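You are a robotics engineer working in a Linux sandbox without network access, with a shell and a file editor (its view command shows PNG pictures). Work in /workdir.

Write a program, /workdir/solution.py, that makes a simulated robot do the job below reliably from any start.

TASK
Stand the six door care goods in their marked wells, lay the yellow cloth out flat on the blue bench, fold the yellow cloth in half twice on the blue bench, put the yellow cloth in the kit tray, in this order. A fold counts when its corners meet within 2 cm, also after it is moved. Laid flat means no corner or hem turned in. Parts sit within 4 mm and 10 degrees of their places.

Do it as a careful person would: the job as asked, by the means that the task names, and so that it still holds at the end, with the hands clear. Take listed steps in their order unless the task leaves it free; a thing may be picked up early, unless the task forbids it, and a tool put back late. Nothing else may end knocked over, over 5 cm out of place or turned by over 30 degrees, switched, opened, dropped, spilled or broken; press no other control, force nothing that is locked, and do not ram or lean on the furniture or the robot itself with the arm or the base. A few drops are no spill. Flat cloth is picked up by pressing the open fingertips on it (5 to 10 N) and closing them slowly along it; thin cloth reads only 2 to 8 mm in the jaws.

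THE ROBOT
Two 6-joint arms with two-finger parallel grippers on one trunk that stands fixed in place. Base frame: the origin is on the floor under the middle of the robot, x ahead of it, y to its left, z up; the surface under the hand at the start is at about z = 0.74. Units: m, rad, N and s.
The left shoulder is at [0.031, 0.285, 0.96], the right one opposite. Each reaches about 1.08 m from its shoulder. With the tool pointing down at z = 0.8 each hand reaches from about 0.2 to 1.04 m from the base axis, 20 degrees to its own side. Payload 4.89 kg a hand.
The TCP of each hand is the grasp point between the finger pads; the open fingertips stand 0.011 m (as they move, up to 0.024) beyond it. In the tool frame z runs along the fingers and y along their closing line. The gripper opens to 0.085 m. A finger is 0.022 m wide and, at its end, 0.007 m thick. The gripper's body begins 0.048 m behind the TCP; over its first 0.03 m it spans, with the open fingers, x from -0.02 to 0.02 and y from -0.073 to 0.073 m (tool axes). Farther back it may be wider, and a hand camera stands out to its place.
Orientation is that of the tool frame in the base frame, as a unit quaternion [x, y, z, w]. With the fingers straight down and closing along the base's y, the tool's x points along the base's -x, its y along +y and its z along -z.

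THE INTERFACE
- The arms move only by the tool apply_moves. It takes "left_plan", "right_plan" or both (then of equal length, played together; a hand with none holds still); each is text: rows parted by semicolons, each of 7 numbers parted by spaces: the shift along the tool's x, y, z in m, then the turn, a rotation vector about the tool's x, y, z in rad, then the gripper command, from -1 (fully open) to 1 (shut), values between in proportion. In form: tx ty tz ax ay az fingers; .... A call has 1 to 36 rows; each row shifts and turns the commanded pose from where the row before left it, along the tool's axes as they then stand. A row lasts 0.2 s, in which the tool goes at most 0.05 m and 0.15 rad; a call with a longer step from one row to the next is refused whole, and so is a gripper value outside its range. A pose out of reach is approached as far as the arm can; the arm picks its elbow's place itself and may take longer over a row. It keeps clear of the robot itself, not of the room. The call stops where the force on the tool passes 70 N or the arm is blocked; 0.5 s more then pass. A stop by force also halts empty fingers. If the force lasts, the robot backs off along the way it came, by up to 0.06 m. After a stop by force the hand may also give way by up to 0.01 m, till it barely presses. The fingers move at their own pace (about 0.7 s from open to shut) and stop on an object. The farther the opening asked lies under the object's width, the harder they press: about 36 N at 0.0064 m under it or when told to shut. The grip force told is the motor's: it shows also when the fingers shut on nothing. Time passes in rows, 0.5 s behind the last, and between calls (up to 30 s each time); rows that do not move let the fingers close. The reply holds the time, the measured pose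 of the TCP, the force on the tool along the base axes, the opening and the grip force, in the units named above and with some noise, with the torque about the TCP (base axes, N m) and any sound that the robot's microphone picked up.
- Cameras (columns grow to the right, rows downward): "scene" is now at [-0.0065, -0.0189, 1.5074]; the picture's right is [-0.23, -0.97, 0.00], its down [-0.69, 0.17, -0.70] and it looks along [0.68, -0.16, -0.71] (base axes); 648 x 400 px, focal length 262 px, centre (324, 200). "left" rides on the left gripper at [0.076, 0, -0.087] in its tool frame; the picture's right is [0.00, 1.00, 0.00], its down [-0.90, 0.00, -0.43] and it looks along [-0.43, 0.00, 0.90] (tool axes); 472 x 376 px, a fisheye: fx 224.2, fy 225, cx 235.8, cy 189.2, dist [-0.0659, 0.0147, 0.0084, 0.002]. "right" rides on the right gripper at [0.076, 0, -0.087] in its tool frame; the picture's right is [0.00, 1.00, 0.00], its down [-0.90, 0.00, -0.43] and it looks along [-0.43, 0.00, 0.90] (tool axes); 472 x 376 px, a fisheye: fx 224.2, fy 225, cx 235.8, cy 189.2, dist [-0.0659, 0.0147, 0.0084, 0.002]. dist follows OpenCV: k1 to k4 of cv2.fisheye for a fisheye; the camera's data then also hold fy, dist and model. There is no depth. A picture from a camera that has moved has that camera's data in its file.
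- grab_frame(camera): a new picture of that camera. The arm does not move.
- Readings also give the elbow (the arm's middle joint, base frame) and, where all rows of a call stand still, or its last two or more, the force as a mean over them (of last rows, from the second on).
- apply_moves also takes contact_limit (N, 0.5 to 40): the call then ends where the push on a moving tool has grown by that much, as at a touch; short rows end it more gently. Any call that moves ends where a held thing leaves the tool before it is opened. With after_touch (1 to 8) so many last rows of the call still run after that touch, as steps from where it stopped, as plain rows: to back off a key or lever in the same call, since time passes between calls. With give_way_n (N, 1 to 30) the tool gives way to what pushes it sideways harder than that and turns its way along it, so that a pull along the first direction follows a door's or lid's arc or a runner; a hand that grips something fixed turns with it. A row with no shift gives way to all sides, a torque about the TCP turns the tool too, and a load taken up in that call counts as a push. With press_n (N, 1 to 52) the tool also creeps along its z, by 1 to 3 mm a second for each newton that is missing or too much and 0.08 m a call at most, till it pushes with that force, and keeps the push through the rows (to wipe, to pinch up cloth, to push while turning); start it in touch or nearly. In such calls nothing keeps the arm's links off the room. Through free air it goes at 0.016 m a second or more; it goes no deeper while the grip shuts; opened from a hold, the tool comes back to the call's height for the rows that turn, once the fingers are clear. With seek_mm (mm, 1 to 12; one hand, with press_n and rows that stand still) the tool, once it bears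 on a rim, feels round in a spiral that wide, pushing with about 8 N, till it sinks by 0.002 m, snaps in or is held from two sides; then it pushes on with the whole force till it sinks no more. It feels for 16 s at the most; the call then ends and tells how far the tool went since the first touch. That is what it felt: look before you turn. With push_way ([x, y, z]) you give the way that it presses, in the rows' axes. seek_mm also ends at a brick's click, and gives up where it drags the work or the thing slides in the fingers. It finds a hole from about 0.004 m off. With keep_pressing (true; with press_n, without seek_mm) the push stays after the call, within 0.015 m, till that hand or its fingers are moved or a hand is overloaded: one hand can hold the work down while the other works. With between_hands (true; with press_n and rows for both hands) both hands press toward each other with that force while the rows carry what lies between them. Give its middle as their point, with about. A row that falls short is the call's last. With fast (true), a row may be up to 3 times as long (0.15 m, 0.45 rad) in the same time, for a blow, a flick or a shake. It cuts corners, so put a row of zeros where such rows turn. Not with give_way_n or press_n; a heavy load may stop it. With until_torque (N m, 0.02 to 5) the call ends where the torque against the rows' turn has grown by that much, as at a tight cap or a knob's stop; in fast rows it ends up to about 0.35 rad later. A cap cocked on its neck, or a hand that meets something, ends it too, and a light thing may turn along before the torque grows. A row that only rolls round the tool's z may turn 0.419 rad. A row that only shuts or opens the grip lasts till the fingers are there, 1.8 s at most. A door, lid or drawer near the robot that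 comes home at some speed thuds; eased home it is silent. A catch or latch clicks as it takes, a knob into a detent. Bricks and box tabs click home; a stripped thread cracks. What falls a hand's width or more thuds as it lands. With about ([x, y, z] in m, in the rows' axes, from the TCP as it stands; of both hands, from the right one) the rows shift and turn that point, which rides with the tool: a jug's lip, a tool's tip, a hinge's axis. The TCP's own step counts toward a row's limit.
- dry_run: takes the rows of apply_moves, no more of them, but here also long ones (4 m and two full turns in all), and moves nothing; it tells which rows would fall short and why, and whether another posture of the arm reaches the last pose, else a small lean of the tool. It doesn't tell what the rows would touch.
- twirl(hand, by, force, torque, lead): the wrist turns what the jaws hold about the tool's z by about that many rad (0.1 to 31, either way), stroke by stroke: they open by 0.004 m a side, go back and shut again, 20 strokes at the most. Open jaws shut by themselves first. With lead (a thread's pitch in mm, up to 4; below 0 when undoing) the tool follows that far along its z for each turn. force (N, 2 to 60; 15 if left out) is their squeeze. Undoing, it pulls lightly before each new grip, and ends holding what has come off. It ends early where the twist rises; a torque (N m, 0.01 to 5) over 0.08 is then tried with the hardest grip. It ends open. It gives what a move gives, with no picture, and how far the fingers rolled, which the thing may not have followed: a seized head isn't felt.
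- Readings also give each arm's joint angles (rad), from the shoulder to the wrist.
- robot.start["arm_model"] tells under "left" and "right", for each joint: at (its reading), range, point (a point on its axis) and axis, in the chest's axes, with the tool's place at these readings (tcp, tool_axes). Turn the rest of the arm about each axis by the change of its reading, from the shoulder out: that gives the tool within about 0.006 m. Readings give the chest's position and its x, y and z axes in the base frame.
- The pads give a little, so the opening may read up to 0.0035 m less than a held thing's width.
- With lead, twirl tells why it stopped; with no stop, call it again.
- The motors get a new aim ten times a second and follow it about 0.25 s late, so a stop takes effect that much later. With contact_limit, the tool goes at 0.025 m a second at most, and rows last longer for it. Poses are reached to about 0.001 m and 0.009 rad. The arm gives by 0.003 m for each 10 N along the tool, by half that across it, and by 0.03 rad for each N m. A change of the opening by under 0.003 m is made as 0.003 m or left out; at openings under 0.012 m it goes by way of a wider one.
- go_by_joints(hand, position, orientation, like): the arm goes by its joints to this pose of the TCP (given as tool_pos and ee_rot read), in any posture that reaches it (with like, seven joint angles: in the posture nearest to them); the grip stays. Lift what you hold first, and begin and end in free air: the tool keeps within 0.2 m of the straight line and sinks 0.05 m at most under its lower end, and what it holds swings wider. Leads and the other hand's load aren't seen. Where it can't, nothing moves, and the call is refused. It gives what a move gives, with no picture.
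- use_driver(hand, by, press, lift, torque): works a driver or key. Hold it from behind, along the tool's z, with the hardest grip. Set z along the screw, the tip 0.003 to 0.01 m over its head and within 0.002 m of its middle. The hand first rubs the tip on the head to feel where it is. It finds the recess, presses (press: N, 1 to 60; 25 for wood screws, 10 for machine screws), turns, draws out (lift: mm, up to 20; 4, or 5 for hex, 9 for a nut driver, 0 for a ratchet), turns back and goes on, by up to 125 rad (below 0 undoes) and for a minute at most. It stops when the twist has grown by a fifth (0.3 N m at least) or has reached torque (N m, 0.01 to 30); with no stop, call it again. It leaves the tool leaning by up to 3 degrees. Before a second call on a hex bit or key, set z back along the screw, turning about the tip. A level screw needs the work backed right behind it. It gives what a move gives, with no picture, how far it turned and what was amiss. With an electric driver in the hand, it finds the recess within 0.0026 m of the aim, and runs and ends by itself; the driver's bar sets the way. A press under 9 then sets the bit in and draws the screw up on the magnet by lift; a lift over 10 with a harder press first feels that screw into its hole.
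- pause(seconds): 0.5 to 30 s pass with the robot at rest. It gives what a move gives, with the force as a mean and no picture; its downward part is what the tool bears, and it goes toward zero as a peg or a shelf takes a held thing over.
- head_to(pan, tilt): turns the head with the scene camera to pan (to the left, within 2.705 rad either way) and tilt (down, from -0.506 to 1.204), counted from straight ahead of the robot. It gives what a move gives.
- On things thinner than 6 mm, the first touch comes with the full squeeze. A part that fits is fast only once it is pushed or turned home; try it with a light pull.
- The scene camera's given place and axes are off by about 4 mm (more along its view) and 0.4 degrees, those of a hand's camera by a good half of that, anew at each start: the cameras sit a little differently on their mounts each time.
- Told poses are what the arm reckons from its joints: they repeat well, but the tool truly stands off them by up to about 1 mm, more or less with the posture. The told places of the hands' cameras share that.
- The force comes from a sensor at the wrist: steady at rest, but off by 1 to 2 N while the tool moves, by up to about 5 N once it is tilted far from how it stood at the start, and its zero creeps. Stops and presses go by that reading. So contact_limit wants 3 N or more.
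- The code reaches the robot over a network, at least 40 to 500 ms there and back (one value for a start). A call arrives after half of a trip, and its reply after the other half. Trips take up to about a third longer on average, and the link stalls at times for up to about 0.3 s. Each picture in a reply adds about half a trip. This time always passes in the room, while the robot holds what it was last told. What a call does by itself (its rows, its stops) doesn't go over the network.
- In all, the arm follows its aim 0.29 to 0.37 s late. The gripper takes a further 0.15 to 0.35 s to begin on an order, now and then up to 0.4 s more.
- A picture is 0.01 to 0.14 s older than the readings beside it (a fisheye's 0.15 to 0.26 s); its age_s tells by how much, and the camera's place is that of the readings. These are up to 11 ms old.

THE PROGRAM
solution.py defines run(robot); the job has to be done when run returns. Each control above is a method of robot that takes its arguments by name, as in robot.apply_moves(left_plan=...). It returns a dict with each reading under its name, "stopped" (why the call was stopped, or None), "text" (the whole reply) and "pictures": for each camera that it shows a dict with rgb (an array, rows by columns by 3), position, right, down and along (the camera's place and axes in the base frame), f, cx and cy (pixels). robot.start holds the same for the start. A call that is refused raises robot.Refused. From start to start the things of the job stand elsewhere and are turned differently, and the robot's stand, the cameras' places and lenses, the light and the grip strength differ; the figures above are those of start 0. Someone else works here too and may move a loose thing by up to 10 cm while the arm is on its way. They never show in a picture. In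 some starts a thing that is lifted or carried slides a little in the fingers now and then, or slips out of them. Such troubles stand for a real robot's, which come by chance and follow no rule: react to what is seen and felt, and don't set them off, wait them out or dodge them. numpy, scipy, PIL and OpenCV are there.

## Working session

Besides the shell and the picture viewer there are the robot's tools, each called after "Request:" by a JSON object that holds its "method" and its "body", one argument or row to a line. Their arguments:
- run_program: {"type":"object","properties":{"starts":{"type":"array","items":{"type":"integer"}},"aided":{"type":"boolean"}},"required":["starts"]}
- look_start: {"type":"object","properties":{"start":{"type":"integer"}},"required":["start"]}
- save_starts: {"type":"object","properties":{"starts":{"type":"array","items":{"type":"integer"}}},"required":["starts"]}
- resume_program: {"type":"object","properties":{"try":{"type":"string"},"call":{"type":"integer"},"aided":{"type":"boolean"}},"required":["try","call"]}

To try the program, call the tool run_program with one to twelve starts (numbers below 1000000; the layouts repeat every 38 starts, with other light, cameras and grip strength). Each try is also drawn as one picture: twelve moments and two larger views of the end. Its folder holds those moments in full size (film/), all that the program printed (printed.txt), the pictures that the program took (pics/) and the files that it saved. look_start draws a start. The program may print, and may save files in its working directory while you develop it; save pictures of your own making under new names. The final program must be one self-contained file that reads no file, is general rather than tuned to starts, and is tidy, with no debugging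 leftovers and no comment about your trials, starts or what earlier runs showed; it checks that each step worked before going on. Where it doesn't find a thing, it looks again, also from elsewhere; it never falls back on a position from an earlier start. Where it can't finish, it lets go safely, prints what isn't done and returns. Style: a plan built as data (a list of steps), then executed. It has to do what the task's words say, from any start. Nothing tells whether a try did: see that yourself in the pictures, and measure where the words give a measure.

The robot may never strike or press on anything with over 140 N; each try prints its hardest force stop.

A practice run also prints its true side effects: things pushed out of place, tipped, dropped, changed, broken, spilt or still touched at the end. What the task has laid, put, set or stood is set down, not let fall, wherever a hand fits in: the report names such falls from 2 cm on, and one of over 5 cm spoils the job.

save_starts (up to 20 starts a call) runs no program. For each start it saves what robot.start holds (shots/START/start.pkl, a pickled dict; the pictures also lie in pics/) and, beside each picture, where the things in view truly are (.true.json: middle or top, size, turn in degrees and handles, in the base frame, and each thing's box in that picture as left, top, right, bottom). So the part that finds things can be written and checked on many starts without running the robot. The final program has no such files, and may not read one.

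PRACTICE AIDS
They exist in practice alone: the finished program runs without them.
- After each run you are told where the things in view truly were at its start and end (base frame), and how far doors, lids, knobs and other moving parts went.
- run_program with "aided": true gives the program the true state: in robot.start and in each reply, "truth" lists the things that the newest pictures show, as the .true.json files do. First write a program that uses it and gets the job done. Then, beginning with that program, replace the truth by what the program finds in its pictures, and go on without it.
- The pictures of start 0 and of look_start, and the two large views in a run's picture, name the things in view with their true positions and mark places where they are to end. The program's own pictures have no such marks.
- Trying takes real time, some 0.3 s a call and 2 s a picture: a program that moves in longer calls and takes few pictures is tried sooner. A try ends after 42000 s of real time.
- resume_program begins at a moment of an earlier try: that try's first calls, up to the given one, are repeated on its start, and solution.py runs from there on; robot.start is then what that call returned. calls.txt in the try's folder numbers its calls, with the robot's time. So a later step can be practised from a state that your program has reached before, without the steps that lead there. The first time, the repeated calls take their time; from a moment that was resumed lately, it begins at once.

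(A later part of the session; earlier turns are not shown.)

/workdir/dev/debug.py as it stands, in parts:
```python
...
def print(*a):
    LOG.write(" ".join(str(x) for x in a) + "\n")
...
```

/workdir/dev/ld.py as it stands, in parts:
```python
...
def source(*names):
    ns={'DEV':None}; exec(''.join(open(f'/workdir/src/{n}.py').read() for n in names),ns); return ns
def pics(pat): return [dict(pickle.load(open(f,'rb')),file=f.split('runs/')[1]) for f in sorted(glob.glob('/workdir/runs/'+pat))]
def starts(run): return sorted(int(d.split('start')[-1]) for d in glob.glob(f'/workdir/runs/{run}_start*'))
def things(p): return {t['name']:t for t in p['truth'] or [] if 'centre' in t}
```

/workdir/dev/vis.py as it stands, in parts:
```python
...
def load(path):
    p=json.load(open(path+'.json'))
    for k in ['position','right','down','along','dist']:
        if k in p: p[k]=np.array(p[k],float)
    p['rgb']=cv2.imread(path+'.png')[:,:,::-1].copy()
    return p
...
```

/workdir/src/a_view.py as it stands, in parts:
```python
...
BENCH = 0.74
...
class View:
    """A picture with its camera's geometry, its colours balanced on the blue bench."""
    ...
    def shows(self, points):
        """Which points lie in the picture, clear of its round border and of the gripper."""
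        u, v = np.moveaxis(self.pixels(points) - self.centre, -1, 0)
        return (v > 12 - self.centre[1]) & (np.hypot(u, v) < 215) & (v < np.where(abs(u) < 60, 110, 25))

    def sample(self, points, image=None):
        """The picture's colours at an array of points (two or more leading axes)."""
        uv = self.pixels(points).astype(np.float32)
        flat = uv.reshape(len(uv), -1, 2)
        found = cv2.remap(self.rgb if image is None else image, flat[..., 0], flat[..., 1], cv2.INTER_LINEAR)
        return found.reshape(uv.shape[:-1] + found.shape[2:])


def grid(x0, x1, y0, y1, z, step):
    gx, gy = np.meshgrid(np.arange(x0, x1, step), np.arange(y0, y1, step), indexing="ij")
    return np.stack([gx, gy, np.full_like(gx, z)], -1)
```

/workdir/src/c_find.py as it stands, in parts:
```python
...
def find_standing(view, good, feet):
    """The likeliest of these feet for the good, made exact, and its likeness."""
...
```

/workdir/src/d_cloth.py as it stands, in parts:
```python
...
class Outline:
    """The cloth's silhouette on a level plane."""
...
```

```bash
cd /workdir; cat dev/debug.py; echo ------; cat dev/exp16.py; echo ------; cat dev/exp17.py; echo ------; cat dev/ld.py; echo -----; cat /tmp/t3.py; echo -----; cat /tmp/t6.py; echo ----; cat dev/fake.py; cat /tmp/fake17.py
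```

```text
# ---- debugging layer ----
import pickle, time, traceback
LOG = open("log.txt", "w", buffering=1)
def print(*a):
    LOG.write(" ".join(str(x) for x in a) + "\n")
np.set_printoptions(precision=4, suppress=True, linewidth=200)
TAG = ["look"]; COUNT = [0]; TRUTH = [None]; KNOWN = {}
_play = Rig.play
def play(self, tracks, options):
    t = time.time()
    try:
        return _play(self, tracks, options)
    finally:
        extra = {k: v for k, v in self.now.items() if ("reach" in k or k == "stopped" or "sound" in k or "heard" in k) and v}
        print(f"  t={self.now['t']:.1f}", *[f"{h[0]} {self.pose(h)[0]} e{np.linalg.norm(self.pose(h)[0] - tracks[h][-1][0]) * 1000:.1f} w={self.width(h):.4f} g={self.now[h + '_grasp_force']} F={self.now[h + '_force']}" for h in tracks], options or "", str(extra)[:260] if extra else "", f"({time.time() - t:.0f}s)")
Rig.play = play
_look = Rig.look
class Tap:
    def __init__(self, robot): self.robot = robot
    def __getattr__(self, k): return getattr(self.robot, k)
    def grab_frame(self, camera):
        r = self.robot.grab_frame(camera=camera)
        TRUTH[0] = r.get("truth"); COUNT[0] += 1
        pickle.dump(dict(r["pictures"][camera], truth=TRUTH[0], now={k: v for k, v in RIG[0].now.items() if k not in ("pictures", "arm_model")}), open(f"d{COUNT[0]:03d}_{TAG[0]}_{camera}.pkl", "wb"))
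        for c in TRUTH[0] or []:
            if "centre" in c:
                old = KNOWN.get(c["name"]); KNOWN[c["name"]] = c
                if c["name"] != "yellow cloth" and (old is None or np.linalg.norm(np.subtract(old["centre"], c["centre"])) > 0.0015 or old["tilt"] != c["tilt"]):
                    print("THING", TAG[0], c["name"], c["centre"], "yaw", c["yaw"], "tilt", c["tilt"])
            if c["name"] == "yellow cloth":
                print("CLOTH", TAG[0], c["own_corners"], c["top_z"], c["lies_open"])
        return r
RIG = [None]
_init = Rig.__init__
def init(self, robot):
    RIG[0] = self
    _init(self, Tap(robot))
    for h in HANDS:
        w = self.now[h + "_grip_width"]
        self.gap[h] = OPEN if w > 0.08 else 0.0 if w < 0.01 else w
Rig.__init__ = init
def tag(t):
    TAG[0] = t
    print("==", t)
def slide(rig, y0, y1):
    R = upright(np.pi / 2)
    rig.move({"right": [(np.array([0.6635, y0, 0.87]), R, 0.03), (np.array([0.6635, y0, 0.777]),)]})
    rig.set_gap(["right"], 0.0)
    rig.move({"right": [(np.array([0.6635, y1, 0.777]),)]}, speed=0.06)
    rig.set_gap(["right"], 0.03)
    rig.move({"right": [(np.array([0.6635, y1, 0.87]),)]})
def DEV(t):
    old = TAG[0]; TAG[0] = t
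    for cam in DEVCAMS: RIG[0].look(cam)
    TAG[0] = old
DEVCAMS = ["right"]
def show(c):
    print("OUTLINE area", round(c.area, 3), "len", c.lengths, "blunt", c.blunt, "waves", np.array(c.waves), "corners", np.round(c.corners, 3).tolist())
    return c
------
DEVCAMS = ["scene"]
def twice(rig, name, step, *view):
    for attempt in range(2):
        tag(name); c = survey(rig, *view)
        if name == "fold1t" and c.area > 0.56: raise Trouble("fold came open")
        tag({"fold1": "gturn", "fold1t": "gf2", "fold2": "gstow"}[name])
        try:
            return step(rig, c)
        except Trouble as e:
            print("TROUBLE", e); put_cloth_down(rig)
    raise Trouble("twice")
def run(robot):
    rig = Rig(robot)
    robot.head_to(pan=-0.1, tilt=0.65)
    try:
        slide(rig, -0.33, -0.43)
        heaps = 0
        for n in range(7):
            tag(f"r{n}" if n else "heap"); c = survey(rig)
            if c.lies_flat() or n == 6 or n == 5 and c.area > 0.95: break
            try:
                tag(f"g{n}")
                if c.is_heap():
                    heaps += 1; open_heap(rig, c, 0.014 + 0.007 * heaps)
                elif c.has_side_turned_in():
                    print("SIDE"); draw_by_side(rig, c)
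                else:
                    draw_out(rig, c)
            except Trouble as e:
                print("TROUBLE", e); put_cloth_down(rig)
        if c.area < 0.9: raise Trouble("not flat")
        tag("gf1"); first_fold(rig, c)
        twice(rig, "fold1", turn_lengthwise, 0.743, (0.66, LANE))
        twice(rig, "fold1t", second_fold, 0.743, (0.66, LANE))
        slide(rig, -0.427, -0.327)
        twice(rig, "fold2", lambda rig, c: stow(rig, c, (0.762, -0.33)), 0.744, (0.61, LANE + 0.04), 0.2)
        tag("end"); survey(rig, 0.756, (0.76, -0.33), 0.2)
    except Trouble as e:
        print("FAILED", e); tag("gfail"); rig.look("scene")
    except Exception:
        print(traceback.format_exc())
------
SIZES = {"door oil bottle": (0.03, 0.081, -0.035), "white wax stick": (0.018, 0.055, 0.095), "beige wax stick": (0.018, 0.055, 0.064),
         "red wax stick": (0.018, 0.055, 0.033), "brown wax stick": (0.018, 0.055, 0.002), "green wax tin": (0.04, 0.035, -0.082)}
PARK = {"left": np.array([0.60, 0.22, 0.98]), "right": np.array([0.70, -0.33, 0.98])}
def where(name): return np.array(KNOWN[name]["centre"][:2])
def best_yaw(name, hand):
    d, h, _ = SIZES[name]; p = where(name); low = min(0.025, h - 0.016); best = None
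    for yaw in np.radians(np.arange(-90, 91, 7.5)):
        clear = 0.03
        for other, (d2, h2, _) in SIZES.items():
            if other != name:
                q = where(other) - p
                u, v = abs(q @ across(heading(yaw))), abs(q @ heading(yaw))
                reach = d / 2 + 0.008 + 0.008 + 0.5 * max(0, h2 - low - 0.012)
                clear = min(clear, np.hypot(max(0, u - reach), max(0, v - (0.011 if h2 - low < 0.031 else 0.02))) - d2 / 2)
        clear = min(clear, 0.9 - p[0] - 0.07 * abs(np.sin(yaw)) - 0.02 * abs(np.cos(yaw)))
        score = clear - 0.002 * abs(yaw - (np.pi / 2 if hand == "right" else 0))
        if best is None or score > best[0]: best = score, yaw
    print("YAW", name, best)
    return best[1]
def take(rig, hand, name):
    d, h, _ = SIZES[name]; low = min(0.025, h - 0.016)
    for attempt in range(4):
        p, yaw = where(name), best_yaw(name, hand)
        rig.move({hand: [(at(rig.aim[hand][0], 0.92),), (at(p, 0.92), upright(yaw), OPEN), (at(p, 0.85),)]})
        tag("hover"); rig.look(hand)
        if KNOWN[name]["tilt"] > 10: raise Trouble("lying " + name)
        if np.linalg.norm(where(name) - p) < 0.004: break
        print("MOVED", name)
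        if hand == "right" and np.linalg.norm(where(name) - [0.06, -0.42]) > 0.89: raise Trouble("out of reach")
    z = BENCH + low + tip_reach(d)
    rig.move({hand: [(None, None, d + 0.016), (at(p, z),)]}, speed=0.12)
    rig.set_gap([hand], d - 0.004)
    if rig.width(hand) < d - 0.0038: print("EMPTY")
    rig.move({hand: [(at(p, z + 0.095),)]}, speed=0.12)
    tag("held"); rig.look(hand)
    return z - BENCH
def run(robot):
    rig = Rig(robot); rig.look("scene")
    key = int(round(np.sum(robot.start["left_tool_pos"]) * 1e4))
    try:
        H = np.pi / 2
        views = [((0.72, 0.24, 0.98), (0, 0, 0), (0.80, -0.33, 0.96), (0, 0, 0)),
                 ((0.72, 0.24, 0.98), (0, 0, -H), (0.80, -0.33, 0.96), (0, 0, H)),
                 ((0.72, 0.20, 0.90), (0, 0, -H), (0.88, -0.33, 0.86), (0, 0, H)),
                 ((0.74, 0.36, 0.90), (0, 0, 0), (0.88, -0.33, 0.86), (0, 0, 0)),
                 ((0.72, 0.30, 0.90), (0, 0, H), (0.88, -0.33, 0.86), (0, 0, -H)),
                 ((0.72, 0.24, 0.98), (0, 0, H), (0.80, -0.33, 0.96), (0, 0, -H)),
                 ((0.64, 0.28, 0.93), (0, -0.6, 0), (0.74, -0.33, 0.90), (0, -0.6, 0))]
        for n, (pl, al, pr, ar) in enumerate(views):
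            rig.move({"left": [(np.array(pl), orientation(*al), OPEN)], "right": [(np.array(pr), orientation(*ar), OPEN)]})
            tag(f"cal{n}"); rig.look("left"); rig.look("right")
        rig.move({h: [(PARK[h], upright(-SIDE[h] * H))] for h in HANDS})
        done = []
        for n, name in enumerate(sorted(SIZES, key=lambda k: np.linalg.norm(where(k) - [0.06, -0.42]))):
            d, h, dy = SIZES[name]
            print("GOOD", name)
            if np.linalg.norm(where(name) - [0.06, -0.42]) > 0.88:
                held = take(rig, "left", name)
                spots = grid(0.65, 0.76, 0.07, 0.2, 0, 0.01)[..., :2].reshape(-1, 2)
                spots = spots[np.linalg.norm(spots - [0.06, -0.42], axis=1) < 0.86]
                room = np.min([np.linalg.norm(spots - where(o), axis=1) for o in SIZES if o != name], 0)
                spot = spots[np.argmax(np.minimum(room, 0.09) - 0.1 * np.linalg.norm(spots - [0.69, 0.11], axis=1))]
                rig.move({"left": [(at(spot, BENCH + held + 0.095), upright(0)), (at(spot, BENCH + held + 0.005),)]}, speed=0.15)
                rig.move({"left": [(at(spot, BENCH + held - 0.005),)]}, speed=0.025, contact_limit=4)
                rig.set_gap(["left"], d + 0.016)
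                rig.move({"left": [(at(spot, 0.9),)]}, speed=0.15)
                tag("relay"); rig.look("left")
                rig.move({"left": [(PARK["left"] + [0, 0.15, 0], upright(-H))]})
            else:
                rig.move({"left": [(PARK["left"] + [0, 0.15, 0], upright(-H))]})
            held = take(rig, "right", name)
            tray = KNOWN["kit tray"]; a = np.radians(tray["yaw"] + 90)
            well = where("kit tray") + 0.105 * heading(a) + dy * across(heading(a))
            miss = (0, 0.001, 0.002, 0.003)[(key + n) % 4] * heading(key + 2.0 * n)
            print("MISS", miss)
            well = well + miss
            rig.move({"right": [(at(well, BENCH + held + 0.095), upright(H)), (at(well, 0.762 + held + 0.02),)]}, speed=0.18)
            tag("over"); rig.look("right")
            rig.move({"right": [(at(well, 0.762 + held + 0.004),)]}, speed=0.08)
            rig.move({"right": [(at(well, 0.746 + held - 0.004),)]}, speed=0.025, contact_limit=4)
            print("TORQUE", rig.now["right_wrist_torque"], "bottom", rig.pose("right")[0][2] - held)
            if rig.pose("right")[0][2] - held > 0.752:
                rig.move({"right": [()]}, rows=3, press_n=8, seek_mm=5)
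                print("SEEK", rig.now["text"][-420:].replace("\n", " | "), "bottom", rig.pose("right")[0] - at(well - miss, held))
            rig.set_gap(["right"], d + 0.008)
            rig.move({"right": [(at(rig.aim["right"][0], 0.88),)]}, speed=0.12)
            rig.move({"right": [(np.array([0.88, -0.33, 0.90]), None, OPEN)]})
            tag("seated"); rig.look("right")
        tag("end"); rig.move({"right": [(np.array([0.80, -0.33, 0.96]), upright(0))]}); rig.look("right")
    except Trouble as e:
        print("FAILED", e); tag("gfail"); rig.look("scene"); rig.look("left"); rig.look("right")
    except Exception:
        print(traceback.format_exc())
------
import sys,glob,pickle,os,numpy as np
sys.path.insert(0,'/workdir/dev')
from vis import ortho,save
np.set_printoptions(precision=4,suppress=True,linewidth=220)
def source(*names):
    ns={'DEV':None}; exec(''.join(open(f'/workdir/src/{n}.py').read() for n in names),ns); return ns
def pics(pat): return [dict(pickle.load(open(f,'rb')),file=f.split('runs/')[1]) for f in sorted(glob.glob('/workdir/runs/'+pat))]
def starts(run): return sorted(int(d.split('start')[-1]) for d in glob.glob(f'/workdir/runs/{run}_start*'))
def things(p): return {t['name']:t for t in p['truth'] or [] if 'centre' in t}
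-----
import sys,time; sys.path.insert(0,'/workdir/dev')
from ld import *
from multiprocessing import Pool
globals().update(source('a_view','c_find'))
def one(s):
    out=[]; all_={}
    for p in pics(f'021_start{s}/d001*')+pics(f'021_start{s}/d*_cal*left*'): all_.update(things(p))
    for p in pics(f'021_start{s}/d*_cal[0-5]_left*'):
        v=View(p); t0=time.time()
        for g in GOODS:
            c=np.array(all_[g.name]['centre']); feet=grid(.61,.88,-.02,.6,BENCH,.0025).reshape(-1,3)
            f,q=find_standing(v,g,feet); vis=v.shows(c)
            far=np.linalg.norm(feet[:,:2]-c[:2],axis=1)>0.03
            f2,q2=find_standing(v,g,feet[far])
            e=(f-c)[:2]*1000 if f is not None else np.array([999,999])
            out.append((s,p['file'][-13:-9],g.name.split()[0],bool(vis),q,q2,*e,np.linalg.norm((v.origin-c)[:2])))
    return out
if __name__=='__main__':
    t=time.time(); R=sum(Pool(6).map(one,starts('021')),[]); print(time.time()-t); pickle.dump(R,open('/tmp/R.pkl','wb'))
    for n in ('white','beige','red','brown','door','green'):
        a=[r for r in R if r[2]==n and r[3]]; ok=[r for r in a if np.hypot(r[6],r[7])<10]
        print(n,len(a),len(ok),'q true pct',np.percentile([r[4] for r in ok],[0,5,20,50]).round(2),'false q',np.percentile([r[5] for r in R if r[2]==n],[50,80,95,100]).round(2))
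        print('   wrong',[(r[0],r[1],round(float(r[4]),2),round(float(r[8]),2)) for r in a if r not in ok])
-----
import sys,time; sys.path.insert(0,'/workdir/dev')
from ld import *
ns=source('a_view','c_find'); ns['DEV']=1; globals().update(ns)
M={}; W=[]
for s in starts('021'):
    P=pics(f'021_start{s}/d*_cal*right*'); true=np.array(things(P[0])['kit tray']['centre'][:2])
    tr=[]
    for k in (0,1,5):
        try: m,a=find_tray(View(P[k])); tr.append(f"{np.round((m-true)*1000)}{np.degrees(a):.1f}")
        except Trouble: tr.append('none')
    S=[]; sc=[]
    for k,p in enumerate(P[:6]):
        v=View(p)
        for g,w in zip(GOODS,WELLS):
            c=find_well(v,g,true+w); sc.append(find_well.score)
            if c is not None: S.append((v,(g.name),c,k))
    res=[]
    for use in ((0,1,2,3,4,5),(0,2,3,4),(1,2,4),(2,4,0)):
        mount=fit_mount([x[:3] for x in S if x[3] in use]); M.setdefault(s,mount)
        E=np.array([[(lambda c:np.full(2,np.nan) if c is None else c[:2]-true-w)(find_well(View(P[k],mount),g,true+w)) for g,w in zip(GOODS,WELLS)] for k in (2,3,4)])*1000
        res.append(f"{np.nanmean(E[0],0).round(1)} sd{np.nanstd(E,0).mean():.2f}")
        if len(use)==6: W.append(np.nanmean(E,0)-np.nanmean(E,(0,1)))
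    print(s,*tr,len(S),'sc',np.percentile(sc,[0,10]).round(2),(M[s]*1000).round(1),*res)
print(np.mean(W,0).round(2).T,np.std(W,0).round(2).T)
pickle.dump(M,open('/tmp/MR.pkl','wb'))
----
"""Kinematic stand-in: checks rows, reach and code paths."""
import sys,pickle,numpy as np,glob,os
from scipy.spatial.transform import Rotation as Rot
sys.path.insert(0,'/workdir/dev'); import kin
os.makedirs('/tmp/fk',exist_ok=True); os.chdir('/tmp/fk')
ns={}; exec(open('/workdir/solution.py').read(),ns)
class Robot:
    class Refused(Exception): pass
    def __init__(s,pics):
        s.start=pickle.load(open('/workdir/shots/5/start.pkl','rb')); s.now={k:v for k,v in s.start.items() if k!='pictures'}; s.pics=pics
        s.arm={h:kin.Arm(s.start,h) for h in ('left','right')}
        for h,a in s.arm.items(): a.ik(a.tcp,a.R0)
    def head_to(s,**k): return s.now
    def grab_frame(s,camera):
        p=pickle.load(open(s.pics.get(ns['TAG'][0],s.pics['flat']),'rb')); return dict(pictures={camera:p},truth=p['truth'])
    def apply_moves(s,**k):
        s.now=dict(s.now,stopped=None); hs=[h for h in ('left','right') if h+'_plan' in k]; warn={}
        for rows in zip(*[k[h+'_plan'].split(';') for h in hs]):
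            if 'contact_limit' in k and len(hs)==2 and abs(s.now['left_tool_pos'][1]-s.now['right_tool_pos'][1])>0.25: s.now['stopped']='touch'; break
            for h,r in zip(hs,rows):
                p=np.array(s.now[h+'_tool_pos']); R=Rot.from_quat(s.now[h+'_ee_rot'])
                r=np.array(r.split(),float); assert np.linalg.norm(r[:3])<=0.05 and np.linalg.norm(r[3:6])<=0.15
                p=p+R.apply(r[:3]); R=R*Rot.from_rotvec(r[3:6]); m=ns['spare_reach'](h,p,R.as_matrix()); e,room,j=s.arm[h].ik(p,R.as_matrix())
                if m<0.008: warn['REACH'+h]=min(warn.get('REACH'+h,(9,)),(round(m,3),p.round(3).tolist()))
                if room<0.03: warn['JOINT'+h]=min(warn.get('JOINT'+h,(9,)),(round(room,3),j,p.round(3).tolist()))
                s.now[h+'_tool_pos']=p; s.now[h+'_ee_rot']=R.as_quat(); s.now[h+'_grip_width']=max(0.002,(1-r[6])/2*0.085); s.now[h+'_grasp_force']=20
            d=kin.gap(*s.arm.values())
            if d<0.03: warn['ARMS']=min(warn.get('ARMS',(9,)),(round(d,3),np.round(s.now['left_tool_pos'],3).tolist(),np.round(s.now['right_tool_pos'],3).tolist()))
        for w,v in warn.items(): print(ns['TAG'][0],w,*v)
        rows=k[hs[0]+'_plan'].split(';'); assert len(rows)<=36
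        s.now['t']+=0.2*len(rows)+0.7
        return s.now

class Sq:
    def __init__(s,x0,x1,y0,y1,area=1):
        s.corners=s.tips=np.array([[x0,y1],[x1,y1],[x1,y0],[x0,y0]]); s.middle=s.corners.mean(0); s.area=area; s.lengths=s.blunt=s.waves=np.zeros(4)
    def lies_flat(s): return s.area==1
    def is_heap(s): return False
    def has_side_turned_in(s): return s.area==.85
    def near_corners(s): return list(s.corners[[0,3]])
Real=ns['Outline']; cnt=[0]
def Out(view,z,window=None):
    t=ns['TAG'][0]
    if window is not None and t in('gf1','gf2'):
        x,y=window[0]+0.03,(window[2]+window[3])/2; return Sq(x,x+.1,y,y)
    if t=='r2': return Sq(.60,.897,-.225,.03,.85)
    if t=='r3': return Sq(.605,.897,-.236,.056)
    if t=='fold1': return Sq(.6,.746,-.236,.056,.5)
    if t=='fold1t': return Sq(.596,.888,-.135,.015,.5)
    if t=='fold2': return Sq(.602,.75,-.14,.01)
    if t=='fold2p':
        cnt[0]+=1; d=[0,.014,.028][min(cnt[0],2)]; return Sq(.602-d,.75-d,-.163,-.017)
    return Real(view,z)
ns['Outline']=Out
g=lambda p:glob.glob('/workdir/runs/'+p)[0]
ns['run'](Robot(dict(heap=g('018_start36/d001*'),g0=g('018_start36/d001*'),r1=g('017_start12/d*_r1_*'),flat=g('013_start4/d*two*'))))
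import json,glob
src=open('/workdir/dev/fake.py').read().split("class Sq")[0]
exec(src)
truth=json.load(open(glob.glob('/workdir/shots/5/pics/*scene*.true.json')[0]))['things']
def grab(s,camera):
    p=pickle.load(open(glob.glob('/workdir/runs/020_start2/d001*')[0],'rb')); return dict(pictures={camera:p},truth=[t for t in truth if t['name']!='yellow cloth'])
Robot.grab_frame=grab; Robot.pause=lambda s,**k:s.now
ns['run'](Robot({}))
```

```bash
cd /workdir; sed -i 's/Pool(6)/Pool(2)/' /tmp/t3.py; time python /tmp/t3.py; cat dev/vis.py; cat dev/crop.py
```

```text
70.68888592720032
white 65 58 q true pct [0.55 0.78 0.88 0.96] false q [0.41 0.6  0.78 1.  ]
   wrong [(0, 'cal0', 0.65, 0.17), (18, 'cal3', 0.25, 0.05), (18, 'cal5', 0.94, 0.17), (19, 'cal3', 1.0, 0.29), (30, 'cal0', 0.77, 0.05), (30, 'cal3', 0.44, 0.07), (30, 'cal4', 1.0, 0.1)]
beige 64 55 q true pct [0.36 0.44 0.77 1.  ] false q [0.27 0.41 0.52 0.62]
   wrong [(0, 'cal0', 0.41, 0.11), (0, 'cal3', 0.46, 0.2), (0, 'cal4', 0.17, 0.05), (18, 'cal5', 0.05, 0.29), (19, 'cal3', 0.42, 0.01), (30, 'cal0', 0.44, 0.08), (30, 'cal1', 0.45, 0.08), (30, 'cal3', 0.35, 0.14), (30, 'cal4', 0.17, 0.01)]
red 53 53 q true pct [0.15 0.49 0.76 1.  ] false q [0.   0.14 0.36 0.53]
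   wrong []
brown 55 54 q true pct [0.3  0.51 0.77 0.96] false q [0.18 0.39 0.67 0.95]
   wrong [(30, 'cal3', 0.69, 0.08)]
door 65 60 q true pct [0.   0.29 0.56 0.72] false q [0.18 0.33 0.48 0.56]
   wrong [(15, 'cal0', 0.36, 0.2), (18, 'cal1', 0.47, 0.14), (18, 'cal2', 0.53, 0.1), (18, 'cal3', 0.43, 0.19), (20, 'cal0', 0.51, 0.23)]
green 66 66 q true pct [0.   0.02 0.66 0.93] false q [0.08 0.12 0.23 0.3 ]
   wrong []
import numpy as np, cv2, json
def load(path):
    p=json.load(open(path+'.json'))
    for k in ['position','right','down','along','dist']:
        if k in p: p[k]=np.array(p[k],float)
    p['rgb']=cv2.imread(path+'.png')[:,:,::-1].copy()
    return p
def project(pic,P):
    d=np.asarray(P,float)-pic['position']
    x,y,z=d@pic['right'],d@pic['down'],d@pic['along']
    if 'dist' in pic:
        r=np.hypot(x,y)+1e-12; th=np.arctan2(r,z); k=pic['dist']; t2=th*th
        s=th*(1+t2*(k[0]+t2*(k[1]+t2*(k[2]+t2*k[3]))))/r
        return np.stack([pic['cx']+pic['f']*x*s,pic['cy']+pic['fy']*y*s],-1)
    return np.stack([pic['cx']+pic['f']*x/z,pic['cy']+pic['f']*y/z],-1)
def ortho(pic,x0,x1,y0,y1,z,res):
    xs=np.arange(x1,x0,-res); ys=np.arange(y1,y0,-res)
    X,Y=np.meshgrid(xs,ys,indexing='ij')
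    uv=project(pic,np.stack([X,Y,np.full_like(X,z)],-1)).astype(np.float32)
    return cv2.remap(pic['rgb'],uv[...,0],uv[...,1],cv2.INTER_CUBIC)
def save(name,im): cv2.imwrite(name,np.ascontiguousarray(im[:,:,::-1]) if im.ndim==3 else im)
import sys,glob,pickle; sys.path.insert(0,'/workdir/dev')
from vis import *
import os
cols=int(sys.argv[1]); sc=float(sys.argv[2]); x0,x1,y0,y1=map(int,sys.argv[3].split(','))
ims=[]
for pat in sys.argv[4:]:
  for f in sorted(glob.glob('/workdir/runs/'+pat)):
    p=pickle.load(open(f,'rb')); im=cv2.resize(p['rgb'][y0:y1,x0:x1],None,fx=sc,fy=sc,interpolation=cv2.INTER_CUBIC)
    im=(255*(im/255.)**0.75).astype(np.uint8)
    cv2.putText(im,f.split('/')[-2].split('start')[-1]+' '+os.path.basename(f)[1:-4],(3,14),0,0.5,(255,0,0),1); ims.append(im)
while len(ims)%cols: ims.append(ims[0]*0)
save('/workdir/pics/m.png',np.vstack([np.hstack(ims[i:i+cols]) for i in range(0,len(ims),cols)]))
real	1m11.287s
user	2m5.931s
sys	0m13.133s
```

```bash
cd /workdir; python dev/crop.py 3 1.2 0,472,0,376 '021_start30/d*cal[045]_left*' '021_start0/d*cal[03]_left*' '021_start18/d*cal2_left*' '021_start19/d*cal3_left*' '021_start30/d*cal[01]_right*'
```

```text
(no output)
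```

View /workdir/pics/m.png

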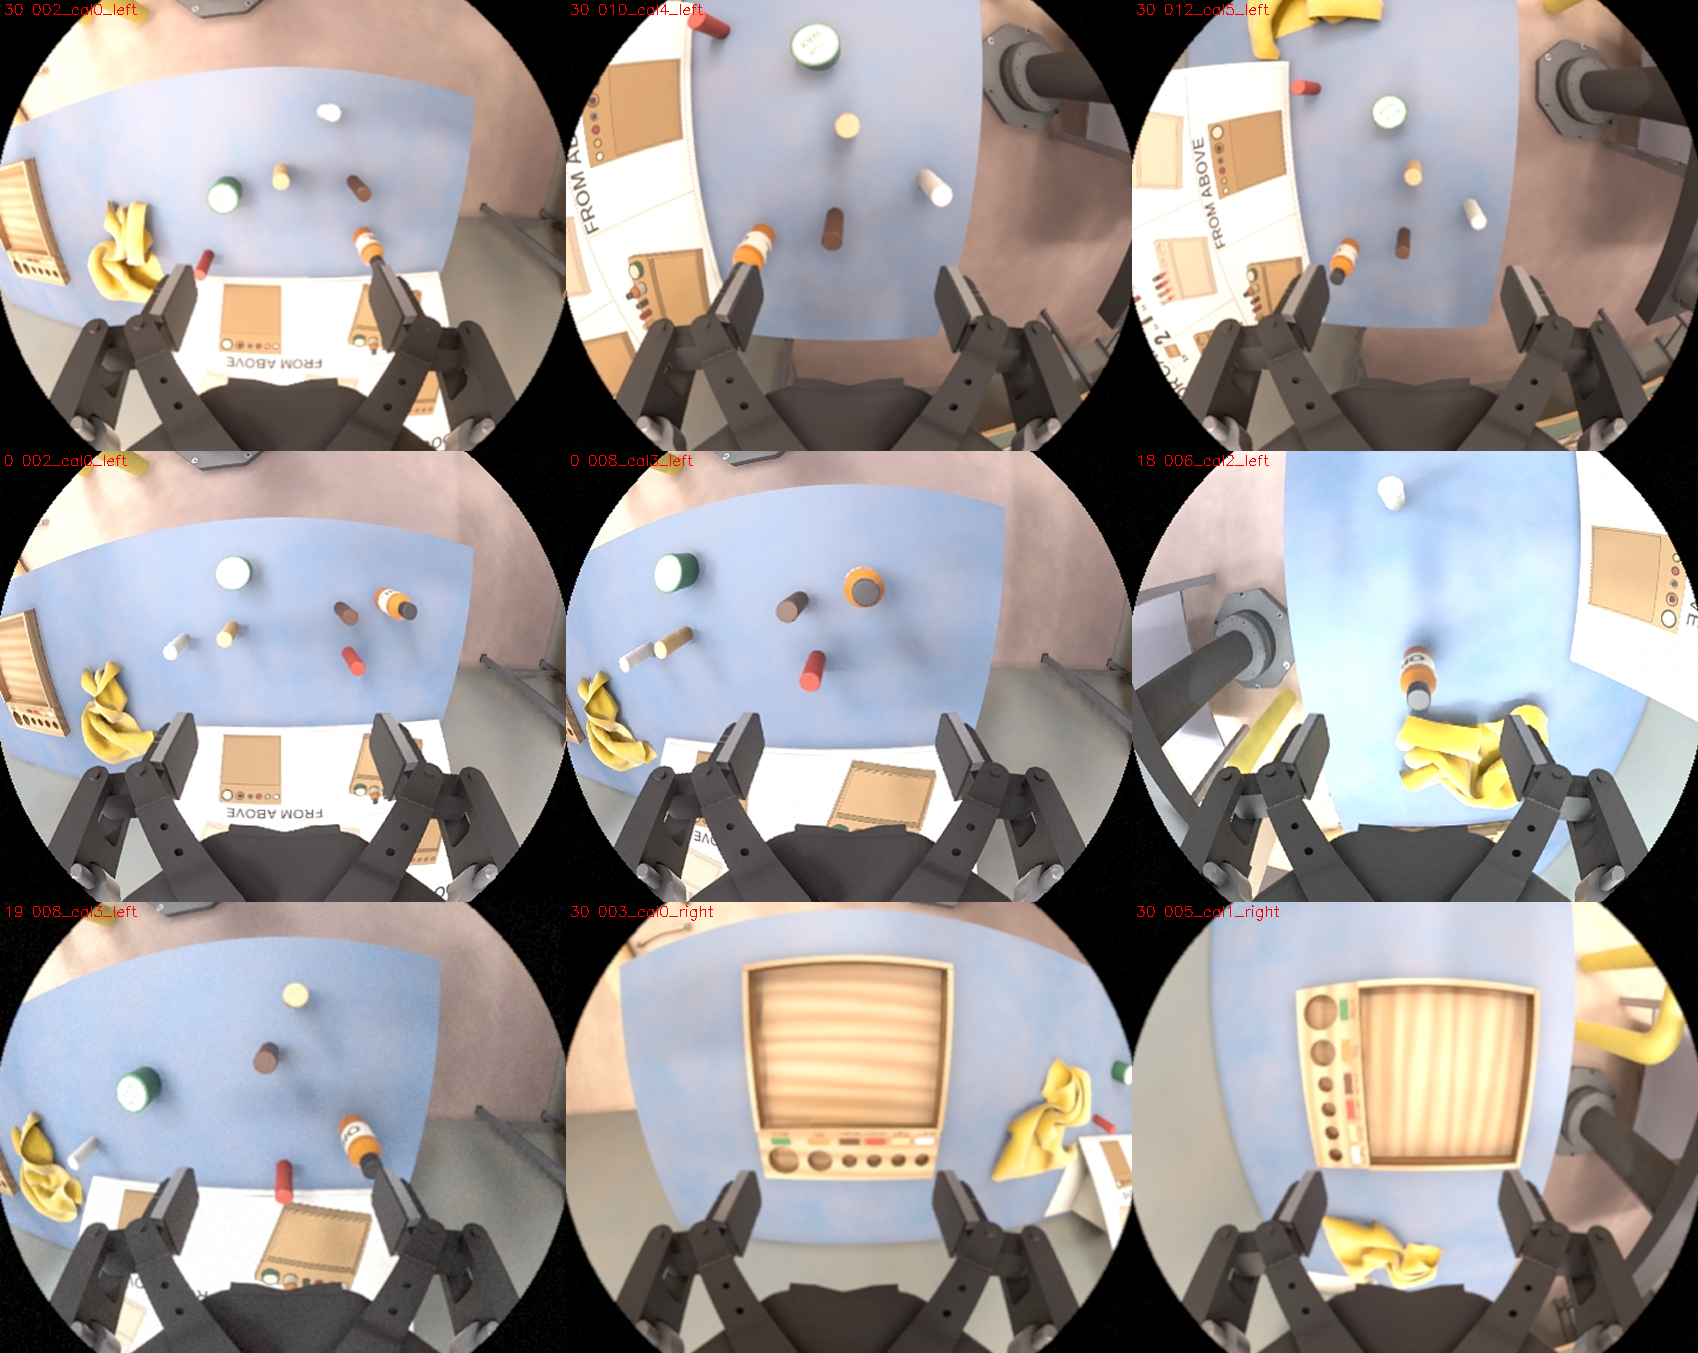

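```bash
cd /workdir; cat > /tmp/t7.py <<'E'
import sys; sys.path.insert(0,'/workdir/dev')
from ld import *
globals().update(source('a_view','c_find'))
for s in starts('021'):
    all_={}
    for p in pics(f'021_start{s}/d001*')+pics(f'021_start{s}/d*_cal*left*'): all_.update(things(p))
    C={g.name:[] for g in GOODS}
    for p in pics(f'021_start{s}/d*_cal[015]_left*'):
        v=View(p)
        for g in GOODS[:4]:
            c=np.array(all_[g.name]['centre'])
            if not v.shows(c): continue
            f,q=find_standing(v,g,grid(c[0]-.006,c[0]+.006,c[1]-.006,c[1]+.006,BENCH,.002).reshape(-1,3))
            if f is None: continue
            P=f+np.linspace(.1,.9,9)[:,None]*Z*g.height
            C[g.name]+=list(v.sample(P[None])[0])
    print(s,*[np.median(C[g.name],0).astype(int) if C[g.name] else None for g in GOODS[:4]])
E
python /tmp/t7.py; grep -h -B4 -A8 "left the tool" runs/021_start*/log.txt | cut -c1-210 | head -70
```

```text
0 [152 154 158] [181 189 152] [176  70  61] [97 71 61]
5 [189 204 226] [195 164 114] [184  85  77] [70 47 39]
15 [199 200 206] [188 157 109] [133  50  43] [65 44 40]
17 [187 185 179] [163 133  86] [191  90  82] [77 56 51]
18 [191 191 190] [191 183 123] [177  69  59] [89 63 55]
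19 [145 146 149] [175 148 102] [151  57  49] [94 68 59]
20 [206 204 199] [165 136  91] [142  60  55] [68 46 40]
22 [132 127 129] [173 136  88] [98 38 37] [123 100  94]
24 [202 202 205] [185 150 102] [133  49  41] [86 61 53]
28 [221 230 229] [234 215 158] [149  56  54] [63 41 36]
30 [157 172 193] [170 167 136] [110  46  44] [78 58 50]
33 [169 170 168] [167 140  97] [108  46  45] [58 40 34]
== hover
CLOTH hover [[0.805, 0.006, 0.741], [0.768, -0.053, 0.75], [0.955, -0.117, 0.741], [0.955, 0.01, 0.741]] 0.788 0.28
  t=171.0 r [0.6592 0.0697 0.7886] e0.4 w=0.0340 g=0.1 F=[0.2, -0.5, -0.2]   (3s)
  t=173.1 r [0.6592 0.0697 0.7887] e0.1 w=0.0181 g=18.7 F=[0.1, -0.5, 0.2]   (3s)
  t=174.6 r [0.6583 0.0698 0.8833] e0.8 w=0.0136 g=0.0 F=[0.3, -0.4, -0.5]  {'stopped': 'stopped in row 5 (right hand): the held thing left the tool; the commanded pose is now the measured one'} (2s)
FAILED stopped in row 5 (right hand): the held thing left the tool; the commanded pose is now the measured one
== gfail
CLOTH gfail [[0.805, 0.006, 0.741], [0.768, -0.053, 0.75], [0.955, -0.117, 0.741], [0.955, 0.01, 0.741]] 0.788 0.28
CLOTH gfail [[0.805, 0.006, 0.741], [0.768, -0.053, 0.75], [0.955, -0.117, 0.741], [0.955, 0.01, 0.741]] 0.788 0.28
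CLOTH gfail [[0.805, 0.006, 0.741], [0.768, -0.053, 0.75], [0.955, -0.117, 0.741], [0.955, 0.01, 0.741]] 0.788 0.28
--
== held
THING held white wax stick [0.652, 0.042, 0.863] yaw 76.0 tilt 0
CLOTH held [[0.763, 0.044, 0.741], [0.757, -0.031, 0.749], [0.95, -0.068, 0.741], [0.958, 0.046, 0.741]] 0.788 0.29
MISS [ 0.0005 -0.0019]
  t=54.8 r [ 0.7707 -0.0912  0.8842] e202.4 w=0.0132 g=0.0 F=[0.4, 0.0, -0.1]  {'stopped': 'stopped in row 6 (right hand): the held thing left the tool; the commanded pose is now the measured one', 'heard': 'th
FAILED stopped in row 6 (right hand): the held thing left the tool; the commanded pose is now the measured one
== gfail
THING gfail white wax stick [0.721, -0.035, 0.767] yaw 79.0 tilt 0
CLOTH gfail [[0.763, 0.044, 0.741], [0.757, -0.031, 0.749], [0.95, -0.068, 0.741], [0.958, 0.046, 0.741]] 0.788 0.29
CLOTH gfail [[0.763, 0.044, 0.741], [0.757, -0.031, 0.749], [0.95, -0.068, 0.741], [0.958, 0.046, 0.741]] 0.788 0.29
CLOTH gfail [[0.763, 0.044, 0.741], [0.757, -0.031, 0.749], [0.95, -0.068, 0.741], [0.958, 0.046, 0.741]] 0.788 0.29
--
  t=56.9 l [0.6777 0.2651 0.8841] e0.6 w=0.0177 g=18.4 F=[-0.1, -0.3, -0.5]   (3s)
== held
THING held red wax stick [0.678, 0.264, 0.863] yaw 47.0 tilt 0
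CLOTH held [[0.697, -0.037, 0.741], [0.706, -0.121, 0.749], [0.876, -0.061, 0.741], [0.825, 0.031, 0.741]] 0.793 0.3
  t=60.5 l [0.69   0.11   0.8295] e35.9 w=0.0136 g=0.1 F=[0.2, 0.3, -0.5]  {'stopped': 'stopped in row 8 (left hand): the held thing left the tool; the commanded pose is now the measured one', 'heard': 'thud'} 
FAILED stopped in row 8 (left hand): the held thing left the tool; the commanded pose is now the measured one
== gfail
THING gfail red wax stick [0.688, 0.119, 0.767] yaw 46.0 tilt 0
CLOTH gfail [[0.697, -0.037, 0.741], [0.706, -0.121, 0.749], [0.876, -0.061, 0.741], [0.825, 0.031, 0.741]] 0.793 0.3
CLOTH gfail [[0.697, -0.037, 0.741], [0.706, -0.121, 0.749], [0.876, -0.061, 0.741], [0.825, 0.031, 0.741]] 0.793 0.3
CLOTH gfail [[0.697, -0.037, 0.741], [0.706, -0.121, 0.749], [0.876, -0.061, 0.741], [0.825, 0.031, 0.741]] 0.793 0.3
```

```bash
cd /workdir; cat > /tmp/t8.py <<'E'
import sys,json; sys.path.insert(0,'/workdir/dev')
from ld import *
globals().update(source('a_view','c_find','d_cloth'))
for s in range(38):
    st=pickle.load(open(f'/workdir/shots/{s}/start.pkl','rb'))
    T={t['name']:t for t in json.load(open(glob.glob(f'/workdir/shots/{s}/pics/*scene*.true.json')[0]))['things']}
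    ty=T['kit tray']['centre'][1]
    v=View(st['pictures']['right'])
    P=grid(.68,.85,ty-.09,ty+.09,.746,.002); ok=v.shows(P); w=v.sample(P)[ok]
    out=f"{s} ty{ty:.2f} raw{np.median(v.sample(grid(.62,.65,ty-.1,ty+.2,.74,.005),st['pictures']['right']['rgb']).reshape(-1,3),0)}"
    f=lambda c:' '.join(str(np.percentile(x,[2,50,98]).round(2)) for x in (c[:,2]/c[:,1],(2*c[:,1]-c[:,0]-c[:,2])/c[:,1]))
    if len(w): out+=' wood '+f(w)
    try:
        o=Outline(v,.755,(0.6,1.07,ty+.125,ty+.5)); Q=np.c_[o.inside,np.full(len(o.inside),.755)][::7]; c=v.sample(Q[:,None])[:,0]; out+=' cloth '+f(c)+f" x>{o.inside[:,0].min():.3f} y{o.inside[:,1].min()-ty:.2f}..{o.inside[:,1].max()-ty:.2f}"
    except Trouble: pass
    print(out)
E
python /tmp/t8.py
```

```text
0 ty-0.33 raw[123. 135. 163.] wood [0.7  0.74 0.77] [-0.04  0.01  0.08] cloth [0.25 0.43 0.72] [0.15 0.33 0.47] x>0.765 y0.23..0.36
1 ty-0.33 raw[137. 144. 171.] wood [0.7  0.75 0.8 ] [-0.    0.07  0.15] cloth [0.24 0.48 0.83] [0.13 0.36 0.52] x>0.767 y0.28..0.37
2 ty-0.33 raw[163. 177. 198.] wood [0.71 0.76 0.8 ] [-0.01  0.1   0.21] cloth [0.29 0.45 0.77] [0.15 0.38 0.55] x>0.686 y0.18..0.35Traceback (most recent call last):
  File "/tmp/t8.py", line 7, in <module>
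    ty=T['kit tray']['centre'][1]
       ~~~~~~~~~~~~~^^^^^^^^^^
KeyError: 'centre'
```

```bash
cd /workdir; python - <<'E'
import json,glob
for f in glob.glob('/workdir/shots/3/pics/*.true.json'): print(f,[ (t['name'],list(t)) for t in json.load(open(f))['things'] if 'tray' in t['name']])
E
sed -i "s/ty=T\['kit tray'\]\['centre'\]\[1\]/ty=-0.33+{18:.1,23:.1,28:.05}.get(s,0)/" /tmp/t8.py; python /tmp/t8.py
```

```text
/workdir/shots/3/pics/000_scene.true.json [('kit tray', ['name', 'top', 'size', 'yaw'])]
/workdir/shots/3/pics/000_right.true.json [('kit tray', ['name', 'top', 'size', 'yaw'])]
/workdir/shots/3/pics/000_left.true.json [('kit tray', ['name', 'top', 'size', 'yaw'])]
0 ty-0.33 raw[123. 135. 163.] wood [0.7  0.74 0.77] [-0.04  0.01  0.08] cloth [0.25 0.43 0.72] [0.15 0.33 0.47] x>0.765 y0.23..0.36
1 ty-0.33 raw[137. 144. 171.] wood [0.7  0.75 0.8 ] [-0.    0.07  0.15] cloth [0.24 0.48 0.83] [0.13 0.36 0.52] x>0.767 y0.28..0.37
2 ty-0.33 raw[163. 177. 198.] wood [0.71 0.76 0.8 ] [-0.01  0.1   0.21] cloth [0.29 0.45 0.77] [0.15 0.38 0.55] x>0.686 y0.18..0.35
3 ty-0.33 raw[130. 149. 182.] wood [0.69 0.73 0.76] [-0.02  0.01  0.06] cloth [0.28 0.46 0.74] [0.15 0.33 0.46] x>0.723 y0.17..0.32
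4 ty-0.33 raw[156. 170. 194.] wood [0.69 0.73 0.76] [-0.01  0.03  0.11] cloth [0.32 0.48 0.72] [0.15 0.32 0.46] x>0.775 y0.19..0.31
5 ty-0.33 raw[133. 144. 166.] wood [0.68 0.74 0.79] [-0.01  0.05  0.12] cloth [0.24 0.4  0.75] [0.16 0.39 0.51] x>0.688 y0.20..0.35
6 ty-0.33 raw[144. 153. 173.] wood [0.7  0.75 0.79] [-0.02  0.04  0.12] cloth [0.26 0.41 0.76] [0.15 0.38 0.51] x>0.678 y0.16..0.38
7 ty-0.33 raw[158. 179. 218.] wood [0.71 0.75 0.79] [0.01 0.06 0.14] cloth [0.28 0.49 0.8 ] [0.15 0.37 0.5 ] x>0.701 y0.14..0.32
8 ty-0.33 raw[149. 168. 193.] wood [0.71 0.76 0.81] [0.01 0.07 0.15] cloth [0.28 0.49 0.81] [0.16 0.37 0.49] x>0.746 y0.15..0.33
9 ty-0.33 raw[142. 164. 196.] wood [0.7  0.74 0.77] [-0.05  0.    0.04] cloth [0.28 0.43 0.72] [0.15 0.33 0.46] x>0.790 y0.23..0.36
10 ty-0.33 raw[147. 160. 186.] wood [0.73 0.78 0.83] [-0.01  0.1   0.17] cloth [0.26 0.46 0.8 ] [0.16 0.41 0.51] x>0.696 y0.20..0.37
11 ty-0.33 raw[128. 140. 162.] wood [0.66 0.71 0.74] [-0.03  0.02  0.05] cloth [0.26 0.41 0.74] [0.14 0.35 0.49] x>0.683 y0.20..0.37
12 ty-0.33 raw[169. 186. 222.] wood [0.74 0.79 0.85] [0.03 0.13 0.17] cloth [0.25 0.55 0.82] [0.17 0.34 0.45] x>0.802 y0.16..0.29
13 ty-0.33 raw[139. 155. 188.] wood [0.7  0.75 0.78] [-0.02  0.04  0.11] cloth [0.25 0.42 0.74] [0.14 0.37 0.48] x>0.732 y0.20..0.33
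14 ty-0.33 raw[162. 187. 218.] wood [0.72 0.76 0.81] [-0.    0.07  0.14] cloth [0.25 0.48 0.79] [0.16 0.39 0.5 ] x>0.679 y0.17..0.31
15 ty-0.33 raw[162. 181. 205.] wood [0.71 0.75 0.8 ] [0.01 0.07 0.14] cloth [0.3  0.55 0.81] [0.14 0.31 0.49] x>0.800 y0.19..0.29
16 ty-0.33 raw[137. 147. 161.] wood [0.68 0.73 0.77] [-0.02  0.02  0.11] cloth [0.22 0.4  0.72] [0.15 0.36 0.48] x>0.688 y0.21..0.35
17 ty-0.33 raw[160. 174. 197.] wood [0.69 0.74 0.78] [-0.03  0.04  0.16] cloth [0.29 0.5  0.77] [0.14 0.35 0.53] x>0.836 y0.17..0.26
18 ty-0.23 raw[135. 154. 182.] wood [0.7  0.74 0.77] [-0.02  0.01  0.06] cloth [0.23 0.42 0.75] [0.13 0.36 0.48] x>0.697 y0.24..0.36
19 ty-0.33 raw[132. 150. 179.] wood [0.69 0.74 0.77] [-0.04  0.03  0.09] cloth [0.33 0.49 0.73] [0.15 0.3  0.45] x>0.844 y0.20..0.30
20 ty-0.33 raw[130. 144. 169.] wood [0.68 0.73 0.77] [-0.02  0.02  0.06] cloth [0.22 0.42 0.73] [0.15 0.35 0.48] x>0.760 y0.23..0.35
21 ty-0.33 raw[165. 184. 229.] wood [0.72 0.76 0.8 ] [-0.03  0.12  0.23] cloth [0.3  0.45 0.8 ] [0.15 0.37 0.56] x>0.790 y0.20..0.37
22 ty-0.33 raw[157. 172. 192.] wood [0.7  0.74 0.78] [-0.03  0.01  0.12] cloth [0.23 0.43 0.73] [0.14 0.34 0.47] x>0.759 y0.23..0.37
23 ty-0.23 raw[144. 158. 183.] wood [0.7  0.74 0.77] [-0.03  0.01  0.06] cloth [0.27 0.45 0.74] [0.15 0.33 0.47] x>0.694 y0.14..0.34
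24 ty-0.33 raw[158. 179. 209.] wood [0.68 0.72 0.75] [-0.01  0.03  0.15] cloth [0.28 0.42 0.74] [0.15 0.36 0.52] x>0.780 y0.14..0.34
25 ty-0.33 raw[150. 161. 190.] wood [0.71 0.76 0.8 ] [-0.03  0.03  0.12] cloth [0.24 0.46 0.77] [0.15 0.36 0.49] x>0.745 y0.16..0.33
26 ty-0.33 raw[135. 150. 176.] wood [0.7  0.74 0.77] [-0.03  0.02  0.07] cloth [0.28 0.41 0.74] [0.14 0.35 0.48] x>0.725 y0.21..0.38
27 ty-0.33 raw[155. 167. 183.] wood [0.68 0.72 0.77] [0.01 0.05 0.12] cloth [0.27 0.47 0.73] [0.16 0.35 0.48] x>0.758 y0.15..0.32
28 ty-0.28 raw[136. 146. 167.] wood [0.66 0.71 0.74] [-0.    0.03  0.06] cloth [0.23 0.43 0.73] [0.15 0.35 0.49] x>0.845 y0.18..0.28
29 ty-0.33 raw[180. 190. 212.] wood [0.72 0.8  0.86] [0.01 0.12 0.17] cloth [0.27 0.54 0.8 ] [0.19 0.37 0.5 ] x>0.796 y0.26..0.39
30 ty-0.33 raw[207. 213. 234.] wood [0.76 0.81 0.93] [0.13 0.24 0.27] cloth [0.3  0.54 0.79] [0.17 0.43 0.59] x>0.752 y0.27..0.42
31 ty-0.33 raw[131. 136. 157.] wood [0.66 0.7  0.73] [-0.02  0.02  0.06] cloth [0.25 0.42 0.72] [0.15 0.34 0.48] x>0.701 y0.18..0.38
32 ty-0.33 raw[133. 139. 160.] wood [0.7  0.74 0.77] [-0.05  0.    0.05] cloth [0.2  0.39 0.72] [0.16 0.37 0.49] x>0.732 y0.19..0.35
33 ty-0.33 raw[167. 184. 212.] wood [0.73 0.78 0.84] [0.02 0.1  0.16] cloth [0.35 0.56 0.83] [0.16 0.35 0.48] x>0.790 y0.16..0.27
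34 ty-0.33 raw[128. 139. 156.] wood [0.66 0.7  0.74] [-0.01  0.02  0.06] cloth [0.25 0.46 0.75] [0.14 0.33 0.49] x>0.831 y0.21..0.30
35 ty-0.33 raw[141. 150. 173.] wood [0.69 0.74 0.78] [-0.02  0.04  0.11] cloth [0.31 0.49 0.75] [0.15 0.32 0.49] x>0.800 y0.15..0.31
36 ty-0.33 raw[166. 179. 204.] wood [0.69 0.74 0.78] [0.   0.09 0.2 ] cloth [0.13 0.42 0.77] [0.16 0.39 0.51] x>0.781 y0.21..0.35
37 ty-0.33 raw[157. 168. 188.] wood [0.66 0.71 0.74] [0.   0.05 0.16] cloth [0.24 0.43 0.76] [0.15 0.36 0.52] x>0.695 y0.18..0.34
```

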